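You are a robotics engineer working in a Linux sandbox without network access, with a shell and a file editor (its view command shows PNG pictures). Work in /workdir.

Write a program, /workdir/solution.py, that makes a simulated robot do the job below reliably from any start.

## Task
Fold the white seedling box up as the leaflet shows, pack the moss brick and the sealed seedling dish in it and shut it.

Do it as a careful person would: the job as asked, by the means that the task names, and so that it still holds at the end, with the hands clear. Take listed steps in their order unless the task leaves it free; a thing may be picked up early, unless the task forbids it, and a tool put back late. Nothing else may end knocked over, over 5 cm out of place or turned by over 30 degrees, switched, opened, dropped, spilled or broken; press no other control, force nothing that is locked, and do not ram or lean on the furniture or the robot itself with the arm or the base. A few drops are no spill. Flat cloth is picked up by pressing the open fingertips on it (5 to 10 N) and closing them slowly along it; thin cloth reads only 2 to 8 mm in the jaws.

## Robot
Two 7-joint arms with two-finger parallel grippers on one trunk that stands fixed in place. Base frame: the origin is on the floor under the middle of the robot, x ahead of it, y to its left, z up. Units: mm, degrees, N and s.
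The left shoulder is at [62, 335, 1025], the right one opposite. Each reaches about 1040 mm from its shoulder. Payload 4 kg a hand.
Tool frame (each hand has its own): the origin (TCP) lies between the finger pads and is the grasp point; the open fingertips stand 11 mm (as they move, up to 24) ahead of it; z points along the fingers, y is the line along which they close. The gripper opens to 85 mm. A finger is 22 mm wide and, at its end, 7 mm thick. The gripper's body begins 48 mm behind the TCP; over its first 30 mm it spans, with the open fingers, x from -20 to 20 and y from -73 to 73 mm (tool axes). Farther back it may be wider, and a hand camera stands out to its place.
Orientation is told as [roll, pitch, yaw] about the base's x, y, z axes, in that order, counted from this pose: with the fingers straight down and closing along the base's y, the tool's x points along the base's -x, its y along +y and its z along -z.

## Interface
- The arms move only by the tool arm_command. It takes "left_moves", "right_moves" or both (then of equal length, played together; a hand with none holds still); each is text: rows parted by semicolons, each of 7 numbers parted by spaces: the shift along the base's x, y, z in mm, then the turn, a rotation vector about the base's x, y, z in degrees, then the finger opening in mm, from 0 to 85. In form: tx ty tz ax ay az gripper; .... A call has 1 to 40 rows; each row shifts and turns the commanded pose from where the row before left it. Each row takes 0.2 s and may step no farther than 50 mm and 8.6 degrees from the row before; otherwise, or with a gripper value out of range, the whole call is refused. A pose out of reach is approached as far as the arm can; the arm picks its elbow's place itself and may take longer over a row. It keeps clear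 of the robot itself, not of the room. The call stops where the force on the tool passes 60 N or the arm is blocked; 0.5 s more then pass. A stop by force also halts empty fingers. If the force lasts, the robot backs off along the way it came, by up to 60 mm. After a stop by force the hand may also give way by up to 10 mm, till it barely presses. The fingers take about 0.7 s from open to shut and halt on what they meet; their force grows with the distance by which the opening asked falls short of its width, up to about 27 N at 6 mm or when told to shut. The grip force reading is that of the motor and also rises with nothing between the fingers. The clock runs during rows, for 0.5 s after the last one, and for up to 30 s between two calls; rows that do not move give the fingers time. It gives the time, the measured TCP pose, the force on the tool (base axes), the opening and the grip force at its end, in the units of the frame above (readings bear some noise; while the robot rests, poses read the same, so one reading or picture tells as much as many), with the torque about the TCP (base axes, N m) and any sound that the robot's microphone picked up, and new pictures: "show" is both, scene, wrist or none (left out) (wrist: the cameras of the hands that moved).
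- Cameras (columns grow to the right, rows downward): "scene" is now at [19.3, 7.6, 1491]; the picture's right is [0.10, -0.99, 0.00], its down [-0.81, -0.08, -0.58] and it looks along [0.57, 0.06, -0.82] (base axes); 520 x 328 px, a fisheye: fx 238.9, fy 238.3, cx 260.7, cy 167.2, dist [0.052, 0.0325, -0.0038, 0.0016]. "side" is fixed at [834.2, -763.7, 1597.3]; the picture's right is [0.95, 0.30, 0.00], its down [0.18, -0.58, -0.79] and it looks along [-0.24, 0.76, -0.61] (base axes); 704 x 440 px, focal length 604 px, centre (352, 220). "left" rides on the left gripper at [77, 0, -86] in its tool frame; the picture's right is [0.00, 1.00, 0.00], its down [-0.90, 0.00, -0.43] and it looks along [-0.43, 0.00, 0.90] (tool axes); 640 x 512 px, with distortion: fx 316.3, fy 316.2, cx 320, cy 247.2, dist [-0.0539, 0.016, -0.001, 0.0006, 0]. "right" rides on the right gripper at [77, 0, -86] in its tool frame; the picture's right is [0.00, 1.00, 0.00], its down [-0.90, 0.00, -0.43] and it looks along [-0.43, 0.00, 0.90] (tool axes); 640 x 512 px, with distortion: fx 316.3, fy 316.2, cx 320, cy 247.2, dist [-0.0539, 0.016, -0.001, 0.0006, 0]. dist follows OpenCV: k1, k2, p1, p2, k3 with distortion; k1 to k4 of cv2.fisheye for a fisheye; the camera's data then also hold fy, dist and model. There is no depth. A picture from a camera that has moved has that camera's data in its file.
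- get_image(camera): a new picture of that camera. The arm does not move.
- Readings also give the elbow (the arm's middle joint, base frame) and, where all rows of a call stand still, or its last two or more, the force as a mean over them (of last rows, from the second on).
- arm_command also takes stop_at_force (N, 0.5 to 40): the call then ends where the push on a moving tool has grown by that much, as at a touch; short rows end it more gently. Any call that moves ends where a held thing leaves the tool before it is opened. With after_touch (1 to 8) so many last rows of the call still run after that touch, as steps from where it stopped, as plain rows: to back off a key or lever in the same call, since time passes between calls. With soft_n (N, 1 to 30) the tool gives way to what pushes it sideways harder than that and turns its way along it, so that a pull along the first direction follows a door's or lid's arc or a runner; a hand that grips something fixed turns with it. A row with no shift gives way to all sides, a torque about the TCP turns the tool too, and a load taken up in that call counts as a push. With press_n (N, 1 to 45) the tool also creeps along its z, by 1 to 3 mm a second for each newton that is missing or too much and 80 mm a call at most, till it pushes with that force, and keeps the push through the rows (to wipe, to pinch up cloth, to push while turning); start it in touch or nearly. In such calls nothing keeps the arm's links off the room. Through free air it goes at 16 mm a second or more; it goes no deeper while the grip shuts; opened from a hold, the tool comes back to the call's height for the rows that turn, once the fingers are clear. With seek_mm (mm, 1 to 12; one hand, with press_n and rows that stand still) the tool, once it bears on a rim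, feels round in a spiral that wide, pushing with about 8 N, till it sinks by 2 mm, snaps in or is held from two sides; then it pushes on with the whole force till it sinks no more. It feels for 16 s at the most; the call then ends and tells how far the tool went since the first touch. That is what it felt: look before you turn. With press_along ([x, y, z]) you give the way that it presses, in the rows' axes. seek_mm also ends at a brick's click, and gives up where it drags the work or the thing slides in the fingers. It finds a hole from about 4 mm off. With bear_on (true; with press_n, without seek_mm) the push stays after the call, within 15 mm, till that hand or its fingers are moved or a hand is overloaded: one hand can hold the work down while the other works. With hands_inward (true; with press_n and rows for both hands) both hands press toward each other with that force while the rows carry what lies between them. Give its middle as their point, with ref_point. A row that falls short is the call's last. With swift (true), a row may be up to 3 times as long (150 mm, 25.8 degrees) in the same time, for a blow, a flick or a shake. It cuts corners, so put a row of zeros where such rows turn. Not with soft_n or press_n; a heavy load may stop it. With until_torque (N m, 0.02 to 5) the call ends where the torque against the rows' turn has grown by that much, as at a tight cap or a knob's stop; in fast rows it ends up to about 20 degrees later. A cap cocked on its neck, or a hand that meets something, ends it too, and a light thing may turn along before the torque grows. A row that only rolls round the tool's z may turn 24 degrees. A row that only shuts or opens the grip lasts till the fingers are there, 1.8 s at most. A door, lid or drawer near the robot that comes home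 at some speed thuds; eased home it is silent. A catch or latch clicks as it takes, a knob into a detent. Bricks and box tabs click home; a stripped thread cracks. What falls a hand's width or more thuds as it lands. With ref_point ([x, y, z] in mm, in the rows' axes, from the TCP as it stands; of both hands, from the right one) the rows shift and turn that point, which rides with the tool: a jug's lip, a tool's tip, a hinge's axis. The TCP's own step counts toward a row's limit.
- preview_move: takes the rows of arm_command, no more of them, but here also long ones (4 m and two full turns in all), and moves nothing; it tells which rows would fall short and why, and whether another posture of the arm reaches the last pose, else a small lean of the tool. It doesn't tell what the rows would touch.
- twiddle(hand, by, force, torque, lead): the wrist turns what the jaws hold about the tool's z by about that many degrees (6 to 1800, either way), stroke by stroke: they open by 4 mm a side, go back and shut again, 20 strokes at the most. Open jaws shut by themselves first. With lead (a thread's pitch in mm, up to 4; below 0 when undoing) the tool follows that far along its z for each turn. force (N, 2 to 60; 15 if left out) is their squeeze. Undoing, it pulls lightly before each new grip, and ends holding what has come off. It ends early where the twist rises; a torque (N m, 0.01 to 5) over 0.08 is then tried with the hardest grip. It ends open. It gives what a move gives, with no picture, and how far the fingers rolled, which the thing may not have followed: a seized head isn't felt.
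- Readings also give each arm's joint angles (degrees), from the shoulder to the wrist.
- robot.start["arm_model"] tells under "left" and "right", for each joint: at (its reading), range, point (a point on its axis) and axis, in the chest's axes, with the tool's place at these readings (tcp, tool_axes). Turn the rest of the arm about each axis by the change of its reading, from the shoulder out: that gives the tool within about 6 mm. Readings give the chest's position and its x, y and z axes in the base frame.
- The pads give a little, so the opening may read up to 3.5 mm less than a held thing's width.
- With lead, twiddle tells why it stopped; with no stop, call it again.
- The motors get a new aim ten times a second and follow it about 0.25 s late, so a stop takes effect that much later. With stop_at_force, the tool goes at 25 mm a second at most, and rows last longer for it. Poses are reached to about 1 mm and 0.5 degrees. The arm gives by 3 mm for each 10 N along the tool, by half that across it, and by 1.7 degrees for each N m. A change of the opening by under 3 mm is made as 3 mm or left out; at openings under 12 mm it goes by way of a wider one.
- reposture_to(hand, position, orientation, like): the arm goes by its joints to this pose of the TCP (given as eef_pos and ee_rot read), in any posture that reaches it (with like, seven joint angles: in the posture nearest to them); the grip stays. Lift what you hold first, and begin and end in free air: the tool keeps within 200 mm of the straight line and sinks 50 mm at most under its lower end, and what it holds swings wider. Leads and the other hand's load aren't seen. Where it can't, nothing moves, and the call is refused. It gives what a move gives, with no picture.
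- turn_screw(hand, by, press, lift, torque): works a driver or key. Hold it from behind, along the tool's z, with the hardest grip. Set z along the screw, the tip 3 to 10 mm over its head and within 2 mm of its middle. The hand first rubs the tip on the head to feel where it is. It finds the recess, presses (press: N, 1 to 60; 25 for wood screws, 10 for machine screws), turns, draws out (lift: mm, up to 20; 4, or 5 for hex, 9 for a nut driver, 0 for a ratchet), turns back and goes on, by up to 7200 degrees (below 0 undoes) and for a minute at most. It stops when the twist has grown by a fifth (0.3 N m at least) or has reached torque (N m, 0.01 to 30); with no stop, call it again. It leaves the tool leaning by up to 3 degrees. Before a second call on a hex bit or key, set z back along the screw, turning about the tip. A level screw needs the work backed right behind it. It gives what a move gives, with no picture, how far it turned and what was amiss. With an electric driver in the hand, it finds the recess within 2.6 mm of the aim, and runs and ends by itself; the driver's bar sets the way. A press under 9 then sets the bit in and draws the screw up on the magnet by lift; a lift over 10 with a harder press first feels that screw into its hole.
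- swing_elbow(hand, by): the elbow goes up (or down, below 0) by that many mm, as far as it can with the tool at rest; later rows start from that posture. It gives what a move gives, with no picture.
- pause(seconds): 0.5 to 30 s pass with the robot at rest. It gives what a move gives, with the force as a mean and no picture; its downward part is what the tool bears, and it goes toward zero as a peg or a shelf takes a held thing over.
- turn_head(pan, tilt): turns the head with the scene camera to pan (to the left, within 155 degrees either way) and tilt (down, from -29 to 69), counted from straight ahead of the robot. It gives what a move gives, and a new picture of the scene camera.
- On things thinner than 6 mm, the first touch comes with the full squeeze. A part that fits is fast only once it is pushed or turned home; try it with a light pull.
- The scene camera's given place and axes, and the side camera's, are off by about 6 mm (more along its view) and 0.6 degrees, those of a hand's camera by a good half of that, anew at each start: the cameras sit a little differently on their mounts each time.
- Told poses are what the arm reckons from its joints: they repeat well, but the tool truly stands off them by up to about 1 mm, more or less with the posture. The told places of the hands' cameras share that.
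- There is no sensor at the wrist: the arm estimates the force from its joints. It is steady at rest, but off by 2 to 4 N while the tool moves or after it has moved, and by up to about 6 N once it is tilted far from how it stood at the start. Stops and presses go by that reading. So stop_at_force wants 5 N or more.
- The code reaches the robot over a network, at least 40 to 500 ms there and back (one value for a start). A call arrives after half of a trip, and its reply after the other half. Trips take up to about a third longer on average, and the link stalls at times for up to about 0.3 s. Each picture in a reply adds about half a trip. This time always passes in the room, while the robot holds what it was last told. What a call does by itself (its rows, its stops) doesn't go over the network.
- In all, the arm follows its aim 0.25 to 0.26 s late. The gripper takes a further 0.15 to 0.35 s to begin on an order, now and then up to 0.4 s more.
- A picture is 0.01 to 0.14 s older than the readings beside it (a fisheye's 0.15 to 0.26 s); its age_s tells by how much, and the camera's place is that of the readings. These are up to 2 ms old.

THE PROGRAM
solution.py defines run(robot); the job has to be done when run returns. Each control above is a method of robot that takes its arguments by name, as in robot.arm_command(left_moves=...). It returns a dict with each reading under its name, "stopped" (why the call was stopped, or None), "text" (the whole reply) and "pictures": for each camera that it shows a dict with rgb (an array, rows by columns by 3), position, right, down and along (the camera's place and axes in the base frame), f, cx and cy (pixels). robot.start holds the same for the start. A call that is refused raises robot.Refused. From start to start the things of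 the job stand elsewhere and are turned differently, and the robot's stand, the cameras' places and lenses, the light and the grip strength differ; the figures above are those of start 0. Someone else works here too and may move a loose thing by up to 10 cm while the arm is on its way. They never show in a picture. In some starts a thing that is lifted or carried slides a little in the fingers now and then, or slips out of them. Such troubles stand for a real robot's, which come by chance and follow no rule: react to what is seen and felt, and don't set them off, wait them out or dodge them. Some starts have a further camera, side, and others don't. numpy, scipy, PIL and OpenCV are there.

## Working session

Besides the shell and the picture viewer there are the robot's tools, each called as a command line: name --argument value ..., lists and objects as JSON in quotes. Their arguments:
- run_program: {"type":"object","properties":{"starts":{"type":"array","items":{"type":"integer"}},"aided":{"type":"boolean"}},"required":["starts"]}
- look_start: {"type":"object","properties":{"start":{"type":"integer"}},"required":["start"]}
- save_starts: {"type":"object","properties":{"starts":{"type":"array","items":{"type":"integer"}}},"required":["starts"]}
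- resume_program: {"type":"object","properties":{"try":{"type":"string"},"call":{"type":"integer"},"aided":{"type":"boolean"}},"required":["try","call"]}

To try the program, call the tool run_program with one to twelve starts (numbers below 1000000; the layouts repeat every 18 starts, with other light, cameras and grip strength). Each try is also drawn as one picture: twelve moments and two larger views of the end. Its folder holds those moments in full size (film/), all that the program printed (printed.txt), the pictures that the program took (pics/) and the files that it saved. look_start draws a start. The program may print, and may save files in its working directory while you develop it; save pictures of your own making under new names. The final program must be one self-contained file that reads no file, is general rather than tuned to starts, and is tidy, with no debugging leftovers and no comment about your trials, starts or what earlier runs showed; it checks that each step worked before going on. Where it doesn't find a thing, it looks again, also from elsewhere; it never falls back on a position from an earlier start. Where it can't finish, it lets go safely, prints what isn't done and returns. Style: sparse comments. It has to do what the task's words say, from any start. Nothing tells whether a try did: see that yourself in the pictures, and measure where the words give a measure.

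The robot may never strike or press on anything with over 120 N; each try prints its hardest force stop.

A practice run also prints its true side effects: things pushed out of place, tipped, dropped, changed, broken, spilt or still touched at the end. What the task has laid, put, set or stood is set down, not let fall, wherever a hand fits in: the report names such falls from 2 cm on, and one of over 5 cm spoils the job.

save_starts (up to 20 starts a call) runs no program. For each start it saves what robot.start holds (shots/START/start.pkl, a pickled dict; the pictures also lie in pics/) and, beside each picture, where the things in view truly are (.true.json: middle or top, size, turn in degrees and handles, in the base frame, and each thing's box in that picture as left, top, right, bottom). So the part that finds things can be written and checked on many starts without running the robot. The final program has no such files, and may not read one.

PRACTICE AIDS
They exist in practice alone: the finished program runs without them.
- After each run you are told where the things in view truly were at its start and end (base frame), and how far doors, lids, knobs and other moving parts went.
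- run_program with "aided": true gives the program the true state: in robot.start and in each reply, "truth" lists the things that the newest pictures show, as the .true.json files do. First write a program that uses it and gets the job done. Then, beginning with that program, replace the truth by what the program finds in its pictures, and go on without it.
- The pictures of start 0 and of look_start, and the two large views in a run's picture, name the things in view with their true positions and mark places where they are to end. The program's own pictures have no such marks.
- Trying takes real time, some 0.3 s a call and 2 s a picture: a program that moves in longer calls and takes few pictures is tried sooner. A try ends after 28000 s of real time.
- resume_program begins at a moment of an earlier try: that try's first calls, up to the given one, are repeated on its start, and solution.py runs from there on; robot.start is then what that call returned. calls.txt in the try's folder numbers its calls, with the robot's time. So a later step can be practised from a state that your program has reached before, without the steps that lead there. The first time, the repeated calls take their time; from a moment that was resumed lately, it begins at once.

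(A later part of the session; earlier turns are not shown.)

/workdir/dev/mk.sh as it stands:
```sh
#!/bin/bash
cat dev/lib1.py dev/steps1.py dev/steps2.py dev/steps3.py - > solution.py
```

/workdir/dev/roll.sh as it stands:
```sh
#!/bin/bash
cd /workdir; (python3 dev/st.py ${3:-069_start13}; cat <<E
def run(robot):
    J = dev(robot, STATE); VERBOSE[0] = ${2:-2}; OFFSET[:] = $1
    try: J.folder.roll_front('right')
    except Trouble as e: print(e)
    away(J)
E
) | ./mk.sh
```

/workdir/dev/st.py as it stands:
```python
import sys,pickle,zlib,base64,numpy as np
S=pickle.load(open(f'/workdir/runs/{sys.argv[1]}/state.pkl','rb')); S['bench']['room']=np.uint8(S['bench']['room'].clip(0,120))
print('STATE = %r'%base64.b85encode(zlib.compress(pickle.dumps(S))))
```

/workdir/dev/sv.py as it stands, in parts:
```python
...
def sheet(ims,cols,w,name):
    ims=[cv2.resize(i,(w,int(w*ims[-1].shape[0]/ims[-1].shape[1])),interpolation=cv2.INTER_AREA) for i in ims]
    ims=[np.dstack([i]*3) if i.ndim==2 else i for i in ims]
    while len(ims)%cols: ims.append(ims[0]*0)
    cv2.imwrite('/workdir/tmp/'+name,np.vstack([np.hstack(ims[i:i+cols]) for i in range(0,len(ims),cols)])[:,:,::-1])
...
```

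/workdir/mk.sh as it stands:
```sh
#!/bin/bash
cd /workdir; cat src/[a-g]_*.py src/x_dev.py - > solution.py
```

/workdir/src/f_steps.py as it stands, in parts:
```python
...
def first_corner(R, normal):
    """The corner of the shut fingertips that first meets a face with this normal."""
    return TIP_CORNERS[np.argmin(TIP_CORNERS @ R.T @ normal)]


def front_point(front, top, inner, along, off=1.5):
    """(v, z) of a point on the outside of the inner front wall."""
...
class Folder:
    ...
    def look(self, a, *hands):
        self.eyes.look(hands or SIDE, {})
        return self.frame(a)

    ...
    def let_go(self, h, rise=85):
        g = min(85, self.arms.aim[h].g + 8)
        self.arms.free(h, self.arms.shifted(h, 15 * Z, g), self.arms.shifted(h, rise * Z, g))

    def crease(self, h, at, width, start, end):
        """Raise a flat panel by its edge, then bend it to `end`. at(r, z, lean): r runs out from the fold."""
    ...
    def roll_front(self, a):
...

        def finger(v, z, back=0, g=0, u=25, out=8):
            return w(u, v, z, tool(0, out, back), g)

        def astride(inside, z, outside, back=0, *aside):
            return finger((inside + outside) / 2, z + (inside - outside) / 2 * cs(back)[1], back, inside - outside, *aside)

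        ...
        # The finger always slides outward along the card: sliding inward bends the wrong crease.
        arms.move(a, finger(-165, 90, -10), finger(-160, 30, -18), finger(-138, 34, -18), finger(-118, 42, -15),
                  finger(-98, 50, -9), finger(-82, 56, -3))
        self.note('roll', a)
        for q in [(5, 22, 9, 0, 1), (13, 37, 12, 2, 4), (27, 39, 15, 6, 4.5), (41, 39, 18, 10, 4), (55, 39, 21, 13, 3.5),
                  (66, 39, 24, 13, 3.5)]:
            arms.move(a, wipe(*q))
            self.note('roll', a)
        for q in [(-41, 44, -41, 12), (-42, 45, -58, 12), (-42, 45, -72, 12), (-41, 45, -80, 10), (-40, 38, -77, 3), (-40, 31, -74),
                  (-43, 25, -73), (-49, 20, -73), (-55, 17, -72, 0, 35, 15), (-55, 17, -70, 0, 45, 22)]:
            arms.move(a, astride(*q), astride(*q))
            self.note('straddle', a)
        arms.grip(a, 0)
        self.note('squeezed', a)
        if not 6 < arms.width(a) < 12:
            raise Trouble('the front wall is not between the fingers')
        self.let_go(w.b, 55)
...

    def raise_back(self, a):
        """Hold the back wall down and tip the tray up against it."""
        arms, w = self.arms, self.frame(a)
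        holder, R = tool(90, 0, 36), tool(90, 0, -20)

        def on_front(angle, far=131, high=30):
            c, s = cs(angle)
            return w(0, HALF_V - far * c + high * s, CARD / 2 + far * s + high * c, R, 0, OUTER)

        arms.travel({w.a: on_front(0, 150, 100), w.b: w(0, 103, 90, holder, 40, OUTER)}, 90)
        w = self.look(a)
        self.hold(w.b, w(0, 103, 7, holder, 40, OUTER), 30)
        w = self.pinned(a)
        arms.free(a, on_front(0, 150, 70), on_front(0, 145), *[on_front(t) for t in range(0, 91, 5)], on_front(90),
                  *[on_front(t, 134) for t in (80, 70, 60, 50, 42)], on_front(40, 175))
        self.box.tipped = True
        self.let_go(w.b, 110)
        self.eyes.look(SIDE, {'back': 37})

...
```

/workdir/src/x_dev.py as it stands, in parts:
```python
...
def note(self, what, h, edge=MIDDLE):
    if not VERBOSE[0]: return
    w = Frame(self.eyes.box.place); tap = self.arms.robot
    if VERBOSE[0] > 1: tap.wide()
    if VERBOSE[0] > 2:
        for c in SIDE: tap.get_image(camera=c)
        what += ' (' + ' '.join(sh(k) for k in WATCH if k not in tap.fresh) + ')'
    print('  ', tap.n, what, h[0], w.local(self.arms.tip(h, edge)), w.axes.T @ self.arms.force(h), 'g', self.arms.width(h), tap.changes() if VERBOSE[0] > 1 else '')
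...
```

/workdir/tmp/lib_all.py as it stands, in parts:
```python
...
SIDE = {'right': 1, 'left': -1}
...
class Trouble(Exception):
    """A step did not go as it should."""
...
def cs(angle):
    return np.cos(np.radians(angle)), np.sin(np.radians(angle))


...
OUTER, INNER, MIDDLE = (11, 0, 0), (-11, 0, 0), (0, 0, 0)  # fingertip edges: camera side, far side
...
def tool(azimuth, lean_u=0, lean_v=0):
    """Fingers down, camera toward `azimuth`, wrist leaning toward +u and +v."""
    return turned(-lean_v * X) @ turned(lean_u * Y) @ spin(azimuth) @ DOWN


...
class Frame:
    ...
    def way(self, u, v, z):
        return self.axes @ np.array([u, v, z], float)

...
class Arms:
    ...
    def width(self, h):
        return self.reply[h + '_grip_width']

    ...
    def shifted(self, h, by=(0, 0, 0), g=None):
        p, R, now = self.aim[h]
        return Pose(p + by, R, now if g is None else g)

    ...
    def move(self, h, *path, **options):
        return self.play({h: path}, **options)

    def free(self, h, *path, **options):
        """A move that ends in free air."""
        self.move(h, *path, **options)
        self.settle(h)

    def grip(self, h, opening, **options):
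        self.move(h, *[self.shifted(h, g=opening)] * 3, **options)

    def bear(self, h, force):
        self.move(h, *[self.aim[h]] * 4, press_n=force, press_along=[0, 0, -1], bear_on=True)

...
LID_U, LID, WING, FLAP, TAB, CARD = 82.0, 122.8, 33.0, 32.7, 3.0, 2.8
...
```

resume_program --try "runs/069_start13" --call 109 --aided true

```text
start 13: the program ran to its end; ended at 265 s after 84 calls; force stops 0; side effects: seedling box front is still touched; seedling box inner is still touched; seedling box right back ear is still touched; seedling box left back ear is still touched; picture: runs/072_start13/film.png
truly, at the start (base frame, mm): white seedling box middle [478.0, 129.0, 741.0], turned -78.0 degrees; moss brick middle [712.0, -54.0, 748.0], turned 27.0 degrees; white seedling box inside top [479.0, 129.0, 743.0], turned -78.0 degrees; sealed seedling dish middle [546.0, -74.0, 748.0], turned 115.0 degrees; white seedling box right side middle [500.0, 24.0, 741.0], turned to 0.0 degrees (shut 90.0, open 0.0); red vent plug middle [728.0, -170.0, 750.0], turned 135.0 degrees; white seedling box right front ear middle [413.0, 6.0, 741.0], turned to -0.0 degrees (shut 90.0, open 0.0); white seedling box left side middle [456.0, 234.0, 741.0], turned to 0.0 degrees (shut 90.0, open 0.0); white seedling box right back ear middle [584.0, 42.0, 741.0], turned to 0.0 degrees (shut 90.0, open 0.0); white seedling box left back ear middle [541.0, 251.0, 741.0], turned to 0.0 degrees (shut 90.0, open 0.0); white seedling box left front ear middle [369.0, 216.0, 741.0], turned to -0.0 degrees (shut 90.0, open 0.0); white seedling box back wall middle [563.0, 147.0, 741.0], turned to -0.0 degrees (shut 90.0, open 0.0); red vent plug middle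 [774.0, -216.0, 750.0], turned 135.0 degrees; white seedling box left lid wing middle [626.0, 259.0, 741.0], turned to 0.0 degrees (shut 90.0, open 0.0); white seedling box front wall middle [392.0, 111.0, 741.0], turned to -0.0 degrees (shut 90.0, open 0.0); white seedling box right lid wing middle [666.0, 69.0, 741.0], turned to 0.0 degrees (shut 90.0, open 0.0)
truly, at the end (base frame, mm): white seedling box middle [501.0, 115.0, 741.0], turned -82.0 degrees; moss brick middle [712.0, -54.0, 748.0], turned 27.0 degrees; white seedling box inside top [502.0, 115.0, 743.0], turned -82.0 degrees; sealed seedling dish middle [546.0, -74.0, 748.0], turned 115.0 degrees; white seedling box back wall middle [587.0, 126.0, 741.0], turned to 0.3 degrees (shut 90.0, open 0.0); white seedling box wall top middle [438.0, 106.0, 785.0], turned to 50.6 degrees (shut 90.0, open 0.0); white seedling box right front ear middle [452.0, 47.0, 761.0], turned to 102.6 degrees (shut 90.0, open 0.0); white seedling box inner wall middle [455.0, 109.0, 773.0], turned to 82.3 degrees (shut 90.0, open 0.0); white seedling box front wall middle [435.0, 106.0, 762.0], turned to 91.2 degrees (shut 90.0, open 0.0); white seedling box right back ear middle [576.0, 61.0, 761.0], turned to 80.6 degrees (shut 90.0, open 0.0); white seedling box left back ear middle [557.0, 185.0, 761.0], turned to 84.5 degrees (shut 90.0, open 0.0); white seedling box right side middle [512.0, 30.0, 762.0], turned to 92.4 degrees (shut 90.0, open 0.0); white seedling box lid middle [669.0, 137.0, 742.0], turned to -0.1 degrees (shut 90.0, open 0.0); white seedling box left front ear middle [436.0, 167.0, 761.0], turned to 102.4 degrees (shut 90.0, open 0.0); white seedling box left side middle [489.0, 200.0, 762.0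], turned to 92.3 degrees (shut 90.0, open 0.0); white seedling box right lid wing middle [684.0, 41.0, 742.0], turned to 0.1 degrees (shut 90.0, open 0.0)
truly, parts that move: white seedling box right side turns from 90 (shut) to 0 (open) degrees: 0 at the start, 0 to 92.5 on the way, 92.4 at the end; white seedling box right front ear turns from 90 (shut) to 0 (open) degrees: -0 at the start, -0 to 112.1 on the way, 102.6 at the end; white seedling box left side turns from 90 (shut) to 0 (open) degrees: 0 at the start, 0 to 92.4 on the way, 92.3 at the end; white seedling box right back ear turns from 90 (shut) to 0 (open) degrees: 0 at the start, 0 to 85.8 on the way, 80.6 at the end; white seedling box left back ear turns from 90 (shut) to 0 (open) degrees: 0 at the start, 0 to 88.5 on the way, 84.5 at the end; white seedling box left front ear turns from 90 (shut) to 0 (open) degrees: -0 at the start, -0 to 112.6 on the way, 102.4 at the end; white seedling box back wall turns from 90 (shut) to 0 (open) degrees: -0 at the start, -0 to 4.1 on the way, 0.3 at the end; white seedling box left lid wing turns from 90 (shut) to 0 (open) degrees: 0 at the start, 0 to 0.1 on the way, 0.1 at the end
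   4 @501,113,-81 FRO 32 INN 17 lbe 86 lfe 86 ls 54 rbe 86 rfe 86 rs 59 TOP 3
   10 @501,117,-84 BAC 3 ls 92 rbe 81 rfe 88 rs 92 | off [ 1.8  2.1 -1.3]
   14 roll () r [ 24.9 -83.   57.1] [ 1.1 -3.9  2. ] g 0.0 FRO 78 INN 21 lfe 89 TOP 6
   18 roll () r [ 25.7 -71.4  62.8] [ 2.5 -4.   0.9] g 0.0 FRO 88
   22 roll () r [ 24.6 -64.1  61. ] [  2.3 -11.3   5.3] g 0.0 FRO 92 INN 28 lfe 107 rfe 107 TOP 15
   26 roll () r [ 22.5 -55.3  59.2] [ 2.2 -9.3  4.8] g 0.0 @503,119,-84 INN 32 lfe 113 rfe 112 TOP 23
   30 roll () r [ 22.9 -46.9  55.3] [ 1.2 -7.5  5.4] g 0.0 BAC 0 INN 34 lbe 88 TOP 38
   34 roll () r [ 22.9 -40.5  49.4] [ 1.2 -4.2  6.4] g 0.0 TOP 54
   38 roll () r [ 23.  -37.2  43.7] [ 0.9 -2.7  7.8] g 0.0 INN 40 lfe 110 TOP 62
   42 straddle () r [ 23.2 -39.5  47. ] [0.1 1.9 3.7] g 0.0 FRO 88 INN 34
   46 straddle () r [ 23.6 -48.9  49.5] [0.8 1.5 3.6] g 16.0 
   50 straddle () r [ 23.6 -56.   51.2] [-0.1  1.4  5. ] g 29.6 INN 32
   54 straddle () r [ 23.4 -59.7  51.6] [-0.2  1.3  3.8] g 38.8 
   58 straddle () r [ 23.7 -56.9  42.7] [ 1.9 -0.3  6.1] g 36.0 FRO 90 INN 37 TOP 68
   62 straddle () r [ 23.4 -53.2  38.2] [1.3 1.1 9.9] g 34.8 INN 42 lfe 104
   66 straddle () r [ 23.3 -51.   37.5] [ 3.2  0.7 17.8] g 30.8 
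   70 straddle () r [ 23.6 -52.7  37.3] [ 5.9  3.6 24.1] g 25.6 INN 54 TOP 62
  STOP 71 stopped in row 2 (right hand): the held thing left the tool; the commanded pose is now the
   75 straddle () r [ 24.  -53.3  37.9] [-8.8  4.2 29.5] g 24.4 INN 64 rfe 108 TOP 57
   79 straddle () r [ 29.2 -55.4  38.4] [-17.1   3.5  30.5] g 23.2 @501,115,-83 INN 74 lbe 85 rfe 106 TOP 53
   83 squeezed () r [ 29.5 -55.7  37.9] [-16.8   3.5  29.7] g 22.8 INN 76
the front wall is not between the fingers
```

```bash
cd /workdir && python3 - <<'E'
import sys; sys.path.insert(0,'dev'); from sv import *
L=sorted(glob.glob('runs/072_start13/pics/*_left.png'))[-18:]; R=sorted(glob.glob('runs/072_start13/pics/*_right.png'))[-18:]
ims=[cv2.imread(F[i])[:,:,::-1] for F in (L,R) for i in (4,10,12)]
sheet([np.clip(i*1.3,0,255).astype(np.uint8) for i in ims],3,600,'a.png')
E
```

```text
(no output)
```

View /workdir/tmp/a.png

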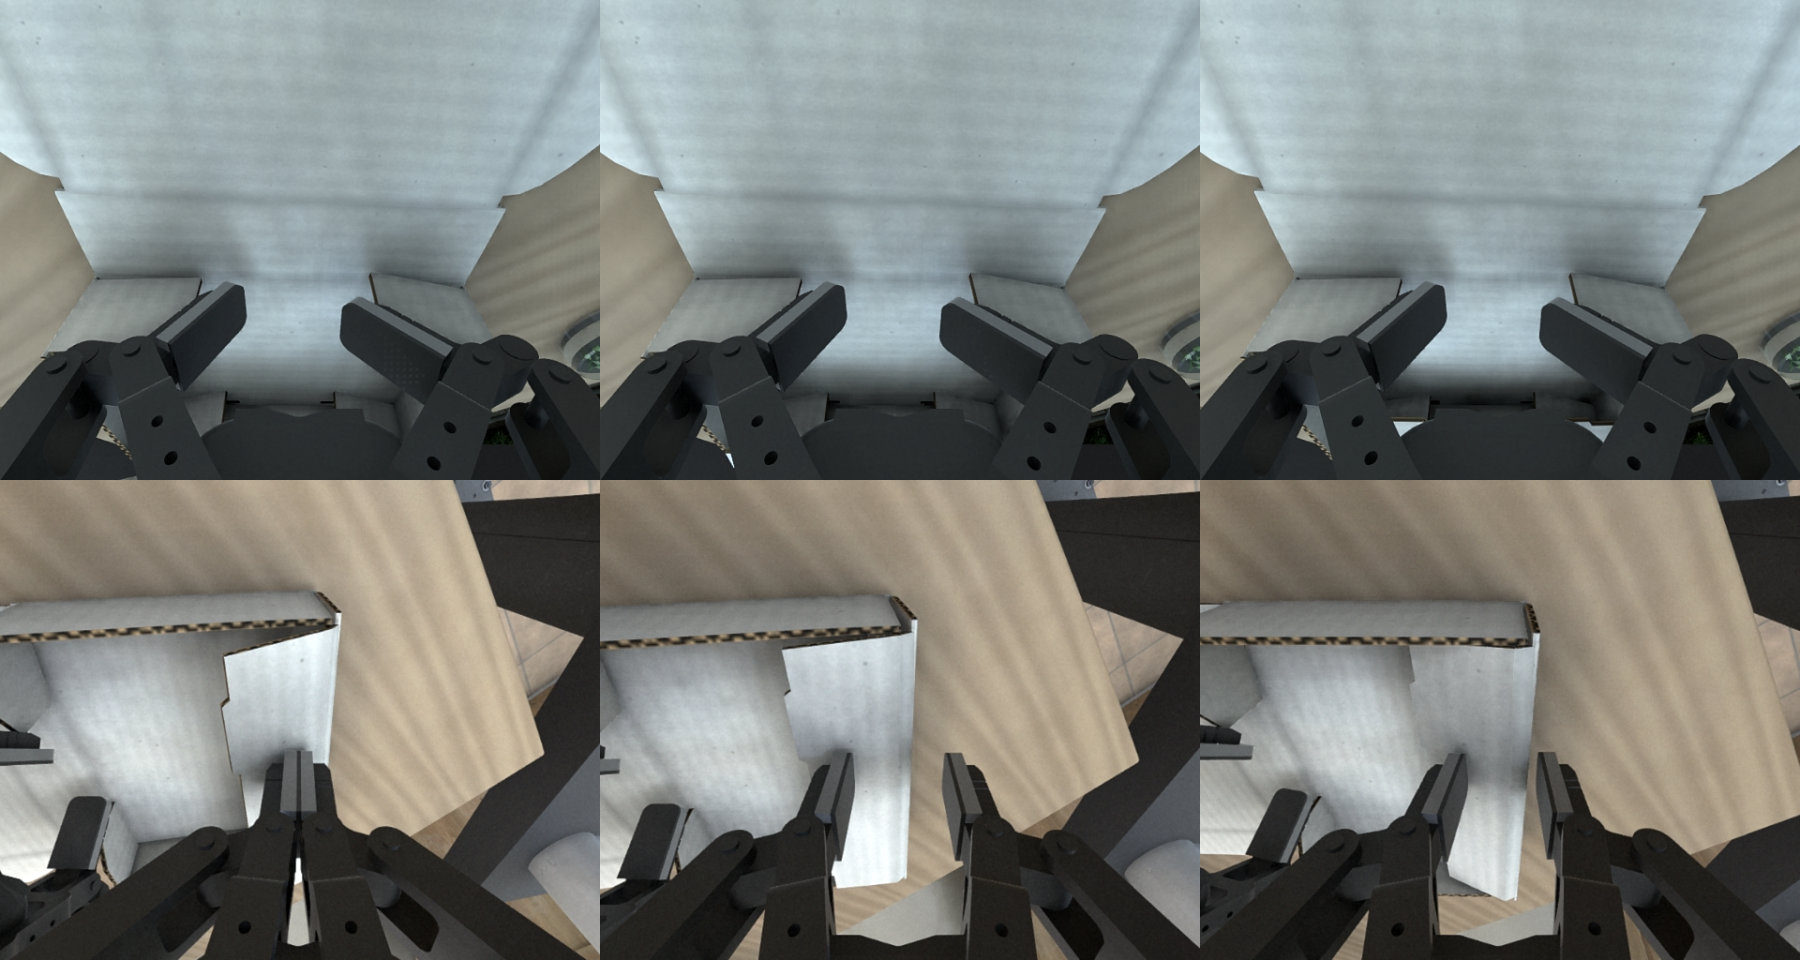

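```bash
cd /workdir && python3 - <<'E'
p='src/f_steps.py'; s=open(p).read()
s=s.replace('''        for q in [(-41, 44, -41, 12), (-42, 45, -58, 12),''','''        arms.move(a, astride(-43, 45, -43, 12))
        for force in (7, 20):
            arms.bear(w.b, force)
            self.note('ease', w.b)
        for q in [(-42, 45, -58, 12),''')
open(p,'w').write(s)
E
dev/roll.sh 0,0,0 2
```

```text
(no output)
```

resume_program --try "runs/069_start13" --call 109 --aided true

```text
start 13: the program ran to its end; ended at 262 s after 50 calls; force stops 0; side effects: seedling box front is still touched; seedling box inner is still touched; seedling box right back ear is still touched; seedling box left back ear is still touched; picture: runs/073_start13/film.png
truly, at the start (base frame, mm): white seedling box middle [478.0, 129.0, 741.0], turned -78.0 degrees; moss brick middle [712.0, -54.0, 748.0], turned 27.0 degrees; white seedling box inside top [479.0, 129.0, 743.0], turned -78.0 degrees; sealed seedling dish middle [546.0, -74.0, 748.0], turned 115.0 degrees; white seedling box right side middle [500.0, 24.0, 741.0], turned to 0.0 degrees (shut 90.0, open 0.0); red vent plug middle [728.0, -170.0, 750.0], turned 135.0 degrees; white seedling box right front ear middle [413.0, 6.0, 741.0], turned to -0.0 degrees (shut 90.0, open 0.0); white seedling box left side middle [456.0, 234.0, 741.0], turned to 0.0 degrees (shut 90.0, open 0.0); white seedling box right back ear middle [584.0, 42.0, 741.0], turned to 0.0 degrees (shut 90.0, open 0.0); white seedling box left back ear middle [541.0, 251.0, 741.0], turned to 0.0 degrees (shut 90.0, open 0.0); white seedling box left front ear middle [369.0, 216.0, 741.0], turned to -0.0 degrees (shut 90.0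, open 0.0); white seedling box back wall middle [563.0, 147.0, 741.0], turned to -0.0 degrees (shut 90.0, open 0.0); red vent plug middle [774.0, -216.0, 750.0], turned 135.0 degrees; white seedling box left lid wing middle [626.0, 259.0, 741.0], turned to 0.0 degrees (shut 90.0, open 0.0); white seedling box front wall middle [392.0, 111.0, 741.0], turned to -0.0 degrees (shut 90.0, open 0.0); white seedling box right lid wing middle [666.0, 69.0, 741.0], turned to 0.0 degrees (shut 90.0, open 0.0)
truly, at the end (base frame, mm): white seedling box middle [496.0, 112.0, 741.0], turned -80.0 degrees; moss brick middle [712.0, -54.0, 748.0], turned 27.0 degrees; white seedling box inside top [498.0, 112.0, 743.0], turned -80.0 degrees; sealed seedling dish middle [546.0, -74.0, 748.0], turned 115.0 degrees; white seedling box back wall middle [582.0, 127.0, 742.0], turned to 0.6 degrees (shut 90.0, open 0.0); white seedling box right front ear middle [444.0, 41.0, 761.0], turned to 89.5 degrees (shut 90.0, open 0.0); white seedling box wall top middle [433.0, 100.0, 783.0], turned to 75.7 degrees (shut 90.0, open 0.0); white seedling box inner wall middle [440.0, 102.0, 764.0], turned to 93.2 degrees (shut 90.0, open 0.0); white seedling box front wall middle [430.0, 100.0, 762.0], turned to 89.1 degrees (shut 90.0, open 0.0); white seedling box right back ear middle [575.0, 61.0, 761.0], turned to 76.0 degrees (shut 90.0, open 0.0); white seedling box left back ear middle [552.0, 187.0, 762.0], turned to 76.5 degrees (shut 90.0, open 0.0); white seedling box right side middle [511.0, 27.0, 762.0], turned to 92.1 degrees (shut 90.0, open 0.0); white seedling box lid middle [663.0, 141.0, 742.0], turned to -0.2 degrees (shut 90.0, open 0.0); white seedling box left front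 ear middle [423.0, 161.0, 762.0], turned to 89.5 degrees (shut 90.0, open 0.0); white seedling box left side middle [481.0, 197.0, 762.0], turned to 89.2 degrees (shut 90.0, open 0.0); white seedling box right lid wing middle [682.0, 46.0, 742.0], turned to 0.1 degrees (shut 90.0, open 0.0)
truly, parts that move: white seedling box right side turns from 90 (shut) to 0 (open) degrees: 0 at the start, 0 to 92.5 on the way, 92.1 at the end; white seedling box right front ear turns from 90 (shut) to 0 (open) degrees: -0 at the start, -0 to 111.6 on the way, 89.5 at the end; white seedling box left side turns from 90 (shut) to 0 (open) degrees: 0 at the start, 0 to 92.3 on the way, 89.2 at the end; white seedling box right back ear turns from 90 (shut) to 0 (open) degrees: 0 at the start, 0 to 85.8 on the way, 76 at the end; white seedling box left back ear turns from 90 (shut) to 0 (open) degrees: 0 at the start, 0 to 88.7 on the way, 76.5 at the end; white seedling box left front ear turns from 90 (shut) to 0 (open) degrees: -0 at the start, -0 to 112 on the way, 89.5 at the end; white seedling box back wall turns from 90 (shut) to 0 (open) degrees: -0 at the start, -0 to 3.8 on the way, 0.6 at the end; white seedling box left lid wing turns from 90 (shut) to 0 (open) degrees: 0 at the start, 0 to 0.1 on the way, 0.1 at the end
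   4 @501,113,-81 FRO 32 INN 17 lbe 86 lfe 86 ls 54 rbe 86 rfe 86 rs 59 TOP 3
   10 @501,117,-84 BAC 3 lbe 88 ls 92 rbe 81 rfe 88 rs 92 | off [ 1.4  1.9 -1.2]
   12 roll r [ 24.7 -83.3  56.6] [ 1.2 -4.2  1.2] g 0.0 FRO 78 INN 22 lfe 89 TOP 6
   14 roll r [ 25.4 -71.6  62.3] [ 1.4 -3.3  1.3] g 0.0 FRO 88
   16 roll r [ 23.9 -63.2  61.2] [ 3.  -9.7  4.3] g 0.0 FRO 91 INN 28 lfe 103 rfe 103 TOP 15
   18 roll r [ 23.1 -54.6  59.1] [ 1.4 -8.   2.7] g 0.0 INN 32 lfe 112 rfe 112 TOP 26
   20 roll r [ 23.3 -45.9  55.5] [ 1.2 -6.1  5. ] g 0.0 BAC 0 INN 35 TOP 38
   22 roll r [ 23.9 -39.5  49.3] [ 1.  -3.8  6.4] g 0.0 lfe 110 TOP 54
   24 roll r [ 23.9 -36.3  43.3] [ 1.9 -2.5  7.2] g 0.0 INN 39 lfe 105 TOP 61
   27 ease l [ 2.2 67.1 15. ] [0.7 1.5 9. ] g 87.2 FRO 84 INN 36 lfe 88 ls 84
   29 ease l [ 5.6 67.2 12.9] [ 0.4 -2.7 19.1] g 85.6 ls 89
   31 straddle r [ 24.2 -49.2  49.6] [0.6 2.  2.7] g 16.0 INN 32 TOP 65
   33 straddle r [ 24.2 -55.9  50.6] [0.4 2.5 4.3] g 30.0 
   35 straddle r [ 24.2 -59.9  50. ] [ 0.5 -1.1  3.8] g 38.8 TOP 67
   37 straddle r [ 24.6 -56.4  41.5] [0.4 1.7 4.8] g 36.4 FRO 90 INN 35 TOP 71
   39 straddle r [ 24.3 -54.2  36.3] [ 2.4 -1.3  7.4] g 34.4 INN 41 rfe 106 TOP 73
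   41 straddle r [ 24.4 -55.4  31.2] [1.1 0.8 9.7] g 31.6 INN 55 rfe 92
   43 straddle r [ 24.4 -58.4  24.8] [1.5 2.1 7.7] g 25.2 INN 66 rfe 90 TOP 80
   45 straddle r [ 35.1 -60.8  18.6] [0.8 2.7 4.1] g 17.6 INN 80 lbe 85 TOP 84
   47 straddle r [ 42.  -63.   19.5] [-3.4 -0.9  4.8] g 18.8 @496,112,-80 lbe 77 rbe 76
   49 squeezed r [ 42.1 -63.4  19.5] [-3.  -1.2  5.4] g 18.0 INN 84 TOP 81
the front wall is not between the fingers
```

```bash
cd /workdir && python3 - <<'E'
p='src/f_steps.py'; s=open(p).read()
i=s.index("        def finger(v, z, back=0"); j=s.index("    def raise_back")
s=s[:i]+'''        def finger(v, z, back):
            return w(27, v, z, tool(0, 8, back))

        def wipe(top, inner, along, back, deep):
            c, s = cs(90 + top + inner)
            normal, R = np.array([0, -s, -c]), tool(0, 8, back)
            return finger(*front_point(90, top, inner, along, CARD / 2 - deep - R @ first_corner(R, normal) @ normal), back)

        def astride(inside, outside, z, back=0):
            gap = inside - outside
            return w(38, inside - gap / 2, z + gap / 2 * cs(back)[1], tool(0, 20, back), gap, OUTER)

        # The finger slides outward along the card: sliding inward bends the wrong crease.
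        arms.move(a, finger(-165, 90, -10), finger(-160, 30, -18), finger(-138, 34, -18), finger(-118, 42, -15),
                  finger(-98, 50, -9), finger(-82, 56, -3))
        self.note('roll', a)
        for q in [(5, 22, 9, 0, 1), (13, 37, 12, 2, 4), (27, 39, 15, 6, 4.5), (41, 39, 18, 10, 4), (55, 39, 21, 13, 3.5),
                  (66, 39, 24, 13, 3.5)]:
            arms.move(a, wipe(*q))
            self.note('roll', a)
        arms.move(a, astride(-43, -43, 43.5, 12))
        self.note('back', a)
        for force in (7, 18):
            arms.bear(w.b, force)
            self.note('ease', w.b)
        for q in [(-42, -58, 43.5, 12), (-42, -72, 43.5, 12), (-41, -80, 43.5, 10), (-40, -77, 36, 3), (-40, -74, 29),
                  (-43, -73, 23), (-49, -72, 23), (-54, -70, 22), (-56, -69, 17)]:
            arms.move(a, astride(*q), astride(*q))
            self.note('straddle', a)
        arms.grip(a, 0)
        self.note('squeezed', a)
        if not 6 < arms.width(a) < 12:
            raise Trouble('the front wall is not between the fingers')
        self.let_go(w.b, 55)
        R = tool(90, -20)
        arms.free(w.b, w(-55, 40, 95, tool(90, -15, 8)), w(-55, -60, 75, R), w(-55, -60, 54, R))
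        arms.move(a, arms.shifted(a, -3 * Z))
        for force in (25, 45):
            arms.bear(w.b, force)
            self.note('press', w.b)
        arms.grip(a, 26)
        self.note('open', w.b)
        arms.free(w.b, arms.shifted(w.b, 50 * Z))
        arms.free(a, arms.shifted(a, w.way(20, 0, 75)))
        self.eyes.look(SIDE, {'front': 89, 'top': 90, 'inner': 89})

'''+s[j:]
open(p,'w').write(s)
E
dev/roll.sh 0,0,0 2
```

```text
(no output)
```

resume_program --try "runs/069_start13" --call 109 --aided true

```text
start 13: the program ran to its end; ended at 263 s after 51 calls; force stops 0; side effects: seedling box front is still touched; seedling box inner is still touched; seedling box right back ear is still touched; seedling box left back ear is still touched; picture: runs/074_start13/film.png
truly, at the start (base frame, mm): white seedling box middle [478.0, 129.0, 741.0], turned -78.0 degrees; moss brick middle [712.0, -54.0, 748.0], turned 27.0 degrees; white seedling box inside top [479.0, 129.0, 743.0], turned -78.0 degrees; sealed seedling dish middle [546.0, -74.0, 748.0], turned 115.0 degrees; white seedling box right side middle [500.0, 24.0, 741.0], turned to 0.0 degrees (shut 90.0, open 0.0); red vent plug middle [728.0, -170.0, 750.0], turned 135.0 degrees; white seedling box right front ear middle [413.0, 6.0, 741.0], turned to -0.0 degrees (shut 90.0, open 0.0); white seedling box left side middle [456.0, 234.0, 741.0], turned to 0.0 degrees (shut 90.0, open 0.0); white seedling box right back ear middle [584.0, 42.0, 741.0], turned to 0.0 degrees (shut 90.0, open 0.0); white seedling box left back ear middle [541.0, 251.0, 741.0], turned to 0.0 degrees (shut 90.0, open 0.0); white seedling box left front ear middle [369.0, 216.0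, 741.0], turned to -0.0 degrees (shut 90.0, open 0.0); white seedling box back wall middle [563.0, 147.0, 741.0], turned to -0.0 degrees (shut 90.0, open 0.0); red vent plug middle [774.0, -216.0, 750.0], turned 135.0 degrees; white seedling box left lid wing middle [626.0, 259.0, 741.0], turned to 0.0 degrees (shut 90.0, open 0.0); white seedling box front wall middle [392.0, 111.0, 741.0], turned to -0.0 degrees (shut 90.0, open 0.0); white seedling box right lid wing middle [666.0, 69.0, 741.0], turned to 0.0 degrees (shut 90.0, open 0.0)
truly, at the end (base frame, mm): white seedling box middle [501.0, 118.0, 741.0], turned -84.0 degrees; moss brick middle [712.0, -54.0, 748.0], turned 27.0 degrees; white seedling box inside top [503.0, 118.0, 743.0], turned -84.0 degrees; sealed seedling dish middle [546.0, -74.0, 748.0], turned 115.0 degrees; white seedling box back wall middle [588.0, 127.0, 741.0], turned to 0.2 degrees (shut 90.0, open 0.0); white seedling box wall top middle [439.0, 110.0, 785.0], turned to 48.6 degrees (shut 90.0, open 0.0); white seedling box right front ear middle [451.0, 51.0, 761.0], turned to 101.7 degrees (shut 90.0, open 0.0); white seedling box inner wall middle [455.0, 112.0, 772.0], turned to 86.4 degrees (shut 90.0, open 0.0); white seedling box front wall middle [436.0, 110.0, 762.0], turned to 91.0 degrees (shut 90.0, open 0.0); white seedling box right back ear middle [574.0, 63.0, 761.0], turned to 82.0 degrees (shut 90.0, open 0.0); white seedling box left back ear middle [558.0, 188.0, 762.0], turned to 88.1 degrees (shut 90.0, open 0.0); white seedling box right side middle [511.0, 32.0, 762.0], turned to 92.4 degrees (shut 90.0, open 0.0); white seedling box lid middle [670.0, 137.0, 742.0], turned to -0.1 degrees (shut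 90.0, open 0.0); white seedling box left front ear middle [435.0, 172.0, 762.0], turned to 97.8 degrees (shut 90.0, open 0.0); white seedling box left side middle [492.0, 204.0, 762.0], turned to 88.8 degrees (shut 90.0, open 0.0); white seedling box right lid wing middle [683.0, 40.0, 742.0], turned to 0.1 degrees (shut 90.0, open 0.0)
truly, parts that move: white seedling box right side turns from 90 (shut) to 0 (open) degrees: 0 at the start, 0 to 92.5 on the way, 92.4 at the end; white seedling box right front ear turns from 90 (shut) to 0 (open) degrees: -0 at the start, -0 to 113.1 on the way, 101.7 at the end; white seedling box left side turns from 90 (shut) to 0 (open) degrees: 0 at the start, 0 to 92.3 on the way, 88.8 at the end; white seedling box right back ear turns from 90 (shut) to 0 (open) degrees: 0 at the start, 0 to 85.8 on the way, 82 at the end; white seedling box left back ear turns from 90 (shut) to 0 (open) degrees: 0 at the start, 0 to 88.2 on the way, 88.1 at the end; white seedling box left front ear turns from 90 (shut) to 0 (open) degrees: -0 at the start, -0 to 112.9 on the way, 97.8 at the end; white seedling box back wall turns from 90 (shut) to 0 (open) degrees: -0 at the start, -0 to 4.5 on the way, 0.2 at the end; white seedling box left lid wing turns from 90 (shut) to 0 (open) degrees: 0 at the start, 0 to 0.1 on the way, 0.1 at the end
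   4 @501,113,-81 FRO 32 INN 17 lbe 86 lfe 86 ls 54 rbe 86 rfe 86 rs 59 TOP 3
   10 @500,116,-83 BAC 3 ls 92 rbe 81 rfe 88 rs 92 | off [ 1.3  2.5 -1.6]
   12 roll r [ 27.4 -82.5  57. ] [ 1.6 -3.7  1.5] g 0.0 FRO 79 INN 21 lfe 89 TOP 6
   14 roll r [ 27.9 -71.9  62.9] [ 2.  -4.1  2. ] g 0.0 FRO 88
   16 roll r [ 26.8 -63.9  61.3] [  2.3 -11.7   6.4] g 0.0 FRO 92 INN 28 lfe 108 rfe 108 TOP 16
   18 roll r [ 25.7 -54.2  59.4] [-0.  -7.7  5.3] g 0.0 @502,117,-83 BAC 1 INN 31 lfe 113 rfe 113 TOP 24
   20 roll r [ 25.9 -45.9  55.7] [ 0.9 -5.6  5.2] g 0.0 INN 35 TOP 36
   22 roll r [ 26.1 -39.9  48.8] [ 1.2 -3.3  5.5] g 0.0 TOP 54
   24 roll r [ 26.3 -36.   44. ] [ 0.3 -3.3  6.9] g 0.0 INN 39 lfe 108 TOP 61
   26 back r [ 27.4 -40.5  50.7] [ 1.1 -1.5  2.4] g 0.0 FRO 85 INN 34 lfe 100
   28 ease l [ 2.4 69.3 15. ] [ 1.1  3.9 10.8] g 86.8 lfe 90 ls 84
   30 ease l [ 4.6 69.  13.1] [-0.9  0.1 17.2] g 86.0 lbe 88 ls 88
   32 straddle r [ 27.8 -48.   51.2] [-0.6  1.3  4.1] g 15.6 INN 32 TOP 64
   34 straddle r [ 27.7 -55.5  52.7] [0.5 1.3 3.8] g 29.6 
   36 straddle r [ 27.9 -58.9  52.7] [1.9 1.7 4.5] g 38.8 FRO 87
   38 straddle r [ 27.7 -56.4  44.3] [2.5 0.7 4.1] g 36.4 FRO 90 INN 36 TOP 69
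   40 straddle r [ 27.2 -52.6  39.6] [ 2.1  0.6 10.7] g 34.8 INN 41 rfe 111
   42 straddle r [ 27.5 -52.7  39. ] [ 3.7 -0.2 17.9] g 27.2 INN 51 lfe 94 TOP 65
   44 straddle r [ 27.4 -52.8  38.7] [ 3.   4.7 14.8] g 26.8 INN 54 lfe 97
   46 straddle r [ 27.6 -53.7  38.6] [ 4.1  4.5 15.7] g 25.2 INN 62 lfe 101 rfe 108 TOP 59
   48 straddle r [ 27.5 -54.2  38. ] [ 4.1  3.7 23.2] g 24.4 INN 68 TOP 55
   50 squeezed r [ 27.4 -54.5  37.3] [ 4.1  3.5 22.6] g 23.6 INN 73 rfe 105
the front wall is not between the fingers
```

```bash
cd /workdir && python3 - <<'E'
p='src/f_steps.py'; s=open(p).read()
s=s.replace('''        for force in (7, 18):
            arms.bear(w.b, force)
            self.note('ease', w.b)
''','''        self.note('held', w.b)
        for k in range(3):
            arms.move(w.b, arms.shifted(w.b, 3 * Z))
            self.note('ease', w.b)
        arms.bear(w.b, 18)
        self.note('ease', w.b)
''')
open(p,'w').write(s)
E
dev/roll.sh 0,0,0 3
```

```text
(no output)
```

resume_program --try "runs/069_start13" --call 109 --aided true

```text
start 13: the program ran to its end; ended at 286 s after 122 calls; force stops 0; side effects: none; picture: runs/075_start13/film.png
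truly, at the start (base frame, mm): white seedling box middle [478.0, 129.0, 741.0], turned -78.0 degrees; moss brick middle [712.0, -54.0, 748.0], turned 27.0 degrees; white seedling box inside top [479.0, 129.0, 743.0], turned -78.0 degrees; sealed seedling dish middle [546.0, -74.0, 748.0], turned 115.0 degrees; white seedling box right side middle [500.0, 24.0, 741.0], turned to 0.0 degrees (shut 90.0, open 0.0); red vent plug middle [728.0, -170.0, 750.0], turned 135.0 degrees; white seedling box right front ear middle [413.0, 6.0, 741.0], turned to -0.0 degrees (shut 90.0, open 0.0); white seedling box left side middle [456.0, 234.0, 741.0], turned to 0.0 degrees (shut 90.0, open 0.0); white seedling box right back ear middle [584.0, 42.0, 741.0], turned to 0.0 degrees (shut 90.0, open 0.0); white seedling box left back ear middle [541.0, 251.0, 741.0], turned to 0.0 degrees (shut 90.0, open 0.0); white seedling box left front ear middle [369.0, 216.0, 741.0], turned to -0.0 degrees (shut 90.0, open 0.0); white seedling box back wall middle [563.0, 147.0, 741.0], turned to -0.0 degrees (shut 90.0, open 0.0); red vent plug middle [774.0, -216.0, 750.0], turned 135.0 degrees; white seedling box left lid wing middle [626.0, 259.0, 741.0], turned to 0.0 degrees (shut 90.0, open 0.0); white seedling box front wall middle [392.0, 111.0, 741.0], turned to -0.0 degrees (shut 90.0, open 0.0); white seedling box right lid wing middle [666.0, 69.0, 741.0], turned to 0.0 degrees (shut 90.0, open 0.0)
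truly, at the end (base frame, mm): white seedling box middle [504.0, 118.0, 742.0], turned -86.0 degrees; moss brick middle [712.0, -54.0, 748.0], turned 27.0 degrees; white seedling box inside top [505.0, 118.0, 743.0], turned -86.0 degrees; sealed seedling dish middle [546.0, -74.0, 748.0], turned 115.0 degrees; white seedling box left front ear middle [436.0, 175.0, 762.0], turned to 89.5 degrees (shut 90.0, open 0.0); white seedling box wall top middle [440.0, 114.0, 783.0], turned to 87.5 degrees (shut 90.0, open 0.0); white seedling box right front ear middle [444.0, 53.0, 762.0], turned to 89.5 degrees (shut 90.0, open 0.0); white seedling box inner wall middle [444.0, 114.0, 763.0], turned to 91.4 degrees (shut 90.0, open 0.0); white seedling box front wall middle [437.0, 113.0, 762.0], turned to 89.3 degrees (shut 90.0, open 0.0); white seedling box left side middle [498.0, 205.0, 762.0], turned to 89.1 degrees (shut 90.0, open 0.0); white seedling box right side middle [509.0, 31.0, 762.0], turned to 89.1 degrees (shut 90.0, open 0.0); white seedling box left back ear middle [564.0, 186.0, 762.0], turned to 86.3 degrees (shut 90.0, open 0.0); white seedling box right back ear middle [573.0, 59.0, 762.0], turned to 84.5 degrees (shut 90.0, open 0.0); white seedling box back wall middle [591.0, 124.0, 742.0], turned to -0.1 degrees (shut 90.0, open 0.0); white seedling box left lid wing middle [668.0, 227.0, 742.0], turned to 0.1 degrees (shut 90.0, open 0.0); white seedling box lid middle [672.0, 129.0, 742.0], turned to 0.0 degrees (shut 90.0, open 0.0)
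truly, parts that move: white seedling box right side turns from 90 (shut) to 0 (open) degrees: 0 at the start, 0 to 92.5 on the way, 89.1 at the end; white seedling box right front ear turns from 90 (shut) to 0 (open) degrees: -0 at the start, -0 to 111.5 on the way, 89.5 at the end; white seedling box left side turns from 90 (shut) to 0 (open) degrees: 0 at the start, 0 to 92.3 on the way, 89.1 at the end; white seedling box right back ear turns from 90 (shut) to 0 (open) degrees: 0 at the start, 0 to 85.8 on the way, 84.5 at the end; white seedling box left back ear turns from 90 (shut) to 0 (open) degrees: 0 at the start, 0 to 88.9 on the way, 86.3 at the end; white seedling box left front ear turns from 90 (shut) to 0 (open) degrees: -0 at the start, -0 to 111.6 on the way, 89.5 at the end; white seedling box back wall turns from 90 (shut) to 0 (open) degrees: -0 at the start, -0.1 to 3.6 on the way, -0.1 at the end; white seedling box left lid wing turns from 90 (shut) to 0 (open) degrees: 0 at the start, 0 to 0.1 on the way, 0.1 at the end
   4 @501,113,-81 FRO 32 INN 17 lbe 86 lfe 86 ls 54 rbe 86 rfe 86 rs 59 TOP 3
   10 @501,118,-85 BAC 2 lbe 89 ls 92 rbe 80 rfe 88 rs 92
   14 roll () r [ 26.5 -83.2  56.4] [ 0.2 -2.9  1.2] g 0.0 FRO 79 INN 21 lfe 89 TOP 6
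   18 roll () r [ 27.1 -72.   62.4] [ 2.5 -2.9  0.4] g 0.0 FRO 88
   22 roll () r [ 26.2 -64.2  60.7] [ 3.2 -9.9  4. ] g 0.0 FRO 92 INN 29 lfe 108 rfe 108 TOP 16
   26 roll () r [ 25.1 -54.1  58.9] [ 1.  -7.3  5.1] g 0.0 INN 32 lfe 112 rfe 112 TOP 26
   30 roll () r [ 25.3 -45.8  55.1] [ 0.9 -5.7  5. ] g 0.0 BAC 0 INN 35 TOP 39
   34 roll () r [ 25.7 -40.   48.8] [ 1.2 -3.3  5.6] g 0.0 TOP 55
   38 roll () r [ 25.7 -36.4  43.7] [ 0.2 -2.4  7. ] g 0.0 INN 39 lfe 105 TOP 62
   42 back () r [ 26.8 -41.3  50.3] [0.4 2.  3.1] g 0.0 FRO 84 INN 35 lfe 92
   45 held () l [ 7.6 67.2 11.2] [ 1.6 -0.2 23.7] g 84.8 
   49 ease () l [ 6.3 67.9 12.5] [ 1.3  0.6 19.5] g 84.8 lfe 89 ls 84 rfe 96
   53 ease () l [ 6.  67.6 12.8] [ 1.5  1.7 16.2] g 84.8 
   57 ease () l [ 5.5 66.7 13.2] [ 2.5  2.  13.2] g 84.8 
   61 ease () l [ 5.5 67.1 13.1] [ 1.7  0.7 17.8] g 85.2 
   65 straddle () r [ 26.8 -47.4  51.4] [1.7 0.7 4.1] g 15.6 FRO 88 INN 33 lfe 98
   69 straddle () r [ 26.7 -55.6  52.9] [0.1 1.7 3.5] g 29.6 FRO 86 lfe 92 TOP 65
   73 straddle () r [ 27.  -59.9  53.3] [0.1 0.9 2.8] g 39.6 
   77 straddle () r [ 26.9 -56.7  44.7] [ 0.9 -0.1  7.4] g 36.8 FRO 91 INN 40 lfe 98
   81 straddle () r [ 26.5 -54.7  38.1] [0.8 0.4 8.2] g 34.8 INN 49
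   85 straddle () r [ 26.6 -54.8  32.7] [0.2 0.9 9.5] g 31.2 INN 62 lfe 94 ls 86 TOP 67
   89 straddle () r [ 27.  -56.4  30.3] [0.9 4.4 4. ] g 24.8 INN 71
  STOP 90 stopped in row 2 (right hand): the held thing left the tool; the commanded pose is now the
   94 straddle () r [ 27.5 -60.9  27.7] [1.  1.2 4.3] g 16.8 INN 108 lfe 92 rfe 92 TOP 63
   98 straddle () r [ 27.4 -62.5  24.8] [ 3.7 -1.4 10.3] g 12.4 INN 104
   102 squeezed () r [ 27.8 -64.2  20.6] [ 1.3 -2.4  3. ] g 9.6 INN 116 rfe 90
   109 press () l [-54.5 -59.4  46.4] [-2.8 -3.7 23.4] g 0.0 @503,118,-86 lbe 86 rbe 84
  !! 110 heard: click, click
   113 press () l [-54.2 -58.4  44.2] [-3.7 -6.5 44.1] g 0.0 INN 98 ls 89 rs 89 TOP 83
   117 open () l [-54.1 -58.   43.7] [-3.8 -4.6 43.6] g 0.0 INN 91 TOP 89
   121 lfe 90
```

```bash
cd /workdir && python3 - <<'E'
p='src/f_steps.py'; s=open(p).read()
s=s.replace('''        self.note('held', w.b)
        for k in range(3):
            arms.move(w.b, arms.shifted(w.b, 3 * Z))
            self.note('ease', w.b)
''','''        arms.move(w.b, arms.shifted(w.b, 15 * Z))
        self.note('ease', w.b)
''')
s=s.replace('''            arms.move(a, wipe(*q))
            self.note('roll', a)
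''','''            arms.move(a, wipe(*q))
        self.note('roll', a)
''').replace('''finger(-82, 56, -3))
        self.note('roll', a)''','''finger(-82, 56, -3))''').replace("        self.note('back', a)\n","")
s=s.replace('''            self.note('straddle', a)''','''            if q[2] < 30: self.note('straddle', a)''')
open(p,'w').write(s)
E
dev/roll.sh 0,2.5,0 3
```

```text
(no output)
```

resume_program --try "runs/069_start13" --call 109 --aided true

```text
start 13: the program ran to its end; ended at 265 s after 58 calls; force stops 0; side effects: seedling box front is still touched; seedling box inner is still touched; seedling box right back ear is still touched; seedling box left back ear is still touched; picture: runs/076_start13/film.png
truly, at the start (base frame, mm): white seedling box middle [478.0, 129.0, 741.0], turned -78.0 degrees; moss brick middle [712.0, -54.0, 748.0], turned 27.0 degrees; white seedling box inside top [479.0, 129.0, 743.0], turned -78.0 degrees; sealed seedling dish middle [546.0, -74.0, 748.0], turned 115.0 degrees; white seedling box right side middle [500.0, 24.0, 741.0], turned to 0.0 degrees (shut 90.0, open 0.0); red vent plug middle [728.0, -170.0, 750.0], turned 135.0 degrees; white seedling box right front ear middle [413.0, 6.0, 741.0], turned to -0.0 degrees (shut 90.0, open 0.0); white seedling box left side middle [456.0, 234.0, 741.0], turned to 0.0 degrees (shut 90.0, open 0.0); white seedling box right back ear middle [584.0, 42.0, 741.0], turned to 0.0 degrees (shut 90.0, open 0.0); white seedling box left back ear middle [541.0, 251.0, 741.0], turned to 0.0 degrees (shut 90.0, open 0.0); white seedling box left front ear middle [369.0, 216.0, 741.0], turned to -0.0 degrees (shut 90.0, open 0.0);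 white seedling box back wall middle [563.0, 147.0, 741.0], turned to -0.0 degrees (shut 90.0, open 0.0); red vent plug middle [774.0, -216.0, 750.0], turned 135.0 degrees; white seedling box left lid wing middle [626.0, 259.0, 741.0], turned to 0.0 degrees (shut 90.0, open 0.0); white seedling box front wall middle [392.0, 111.0, 741.0], turned to -0.0 degrees (shut 90.0, open 0.0); white seedling box right lid wing middle [666.0, 69.0, 741.0], turned to 0.0 degrees (shut 90.0, open 0.0)
truly, at the end (base frame, mm): white seedling box middle [501.0, 118.0, 741.0], turned -84.0 degrees; moss brick middle [712.0, -54.0, 748.0], turned 27.0 degrees; white seedling box inside top [503.0, 118.0, 743.0], turned -84.0 degrees; sealed seedling dish middle [546.0, -74.0, 748.0], turned 115.0 degrees; white seedling box back wall middle [588.0, 127.0, 741.0], turned to 0.2 degrees (shut 90.0, open 0.0); white seedling box right front ear middle [444.0, 51.0, 761.0], turned to 89.6 degrees (shut 90.0, open 0.0); white seedling box wall top middle [438.0, 111.0, 783.0], turned to 76.8 degrees (shut 90.0, open 0.0); white seedling box inner wall middle [446.0, 112.0, 764.0], turned to 89.7 degrees (shut 90.0, open 0.0); white seedling box front wall middle [435.0, 111.0, 762.0], turned to 90.0 degrees (shut 90.0, open 0.0); white seedling box right back ear middle [574.0, 62.0, 761.0], turned to 82.0 degrees (shut 90.0, open 0.0); white seedling box left back ear middle [558.0, 188.0, 763.0], turned to 88.5 degrees (shut 90.0, open 0.0); white seedling box right side middle [510.0, 32.0, 762.0], turned to 92.0 degrees (shut 90.0, open 0.0); white seedling box left front ear middle [432.0, 173.0, 763.0], turned to 91.3 degrees (shut 90.0, open 0.0); white seedling box lid middle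 [669.0, 135.0, 742.0], turned to -0.1 degrees (shut 90.0, open 0.0); white seedling box left side middle [492.0, 205.0, 762.0], turned to 88.0 degrees (shut 90.0, open 0.0); white seedling box right lid wing middle [682.0, 39.0, 742.0], turned to 0.1 degrees (shut 90.0, open 0.0)
truly, parts that move: white seedling box right side turns from 90 (shut) to 0 (open) degrees: 0 at the start, 0 to 92.5 on the way, 92 at the end; white seedling box right front ear turns from 90 (shut) to 0 (open) degrees: -0 at the start, -0 to 112.8 on the way, 89.6 at the end; white seedling box left side turns from 90 (shut) to 0 (open) degrees: 0 at the start, 0 to 92.2 on the way, 88 at the end; white seedling box right back ear turns from 90 (shut) to 0 (open) degrees: 0 at the start, 0 to 85.8 on the way, 82 at the end; white seedling box left back ear turns from 90 (shut) to 0 (open) degrees: 0 at the start, 0 to 89.5 on the way, 88.5 at the end; white seedling box left front ear turns from 90 (shut) to 0 (open) degrees: -0 at the start, -0 to 111.5 on the way, 91.3 at the end; white seedling box back wall turns from 90 (shut) to 0 (open) degrees: -0 at the start, -0 to 4.6 on the way, 0.2 at the end; white seedling box left lid wing turns from 90 (shut) to 0 (open) degrees: 0 at the start, 0 to 0.1 on the way, 0.1 at the end
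   4 @501,113,-81 FRO 32 INN 17 lbe 86 lfe 86 ls 54 rbe 86 rfe 86 rs 59 TOP 3
   10 @500,117,-84 BAC 3 ls 92 rbe 81 rfe 88 rs 92 | off [ 1.6  2.4 -1.2]
   20 roll () r [ 26.2 -33.5  42.8] [ 0.9 -1.6  6.5] g 0.0 BAC 0 FRO 91 INN 39 lfe 104 rfe 113 TOP 62
   25 ease () l [ 2.5 67.8 15.5] [1.1 3.3 7.6] g 86.8 FRO 85 INN 35 lbe 90 lfe 91 ls 83 rbe 83 rfe 89
   29 ease () l [ 4.7 68.2 14.1] [-0.5 -0.  16.3] g 86.0 lfe 89 ls 87
   37 straddle () r [ 27.5 -52.4  37.2] [ 2.7 -0.4  8. ] g 34.0 FRO 90 INN 42 lfe 91 TOP 74
   41 straddle () r [ 27.8 -53.7  30. ] [2.3 1.3 6.2] g 30.4 INN 52 TOP 79
   45 straddle () r [ 27.6 -58.6  29.4] [2.5 0.3 5.5] g 18.0 INN 62
   49 straddle () r [ 27.8 -58.7  27.3] [0.3 0.4 3.4] g 18.0 INN 76
   53 straddle () r [ 28.  -60.3  25.7] [ 2.8 -2.8 11.8] g 14.8 INN 84
   57 squeezed () r [ 28.  -60.4  25.6] [ 3.2 -3.4 12.4] g 14.4 INN 88
the front wall is not between the fingers
```

```bash
cd /workdir && dev/roll.sh 0,-2.5,0 3
```

```text
(no output)
```

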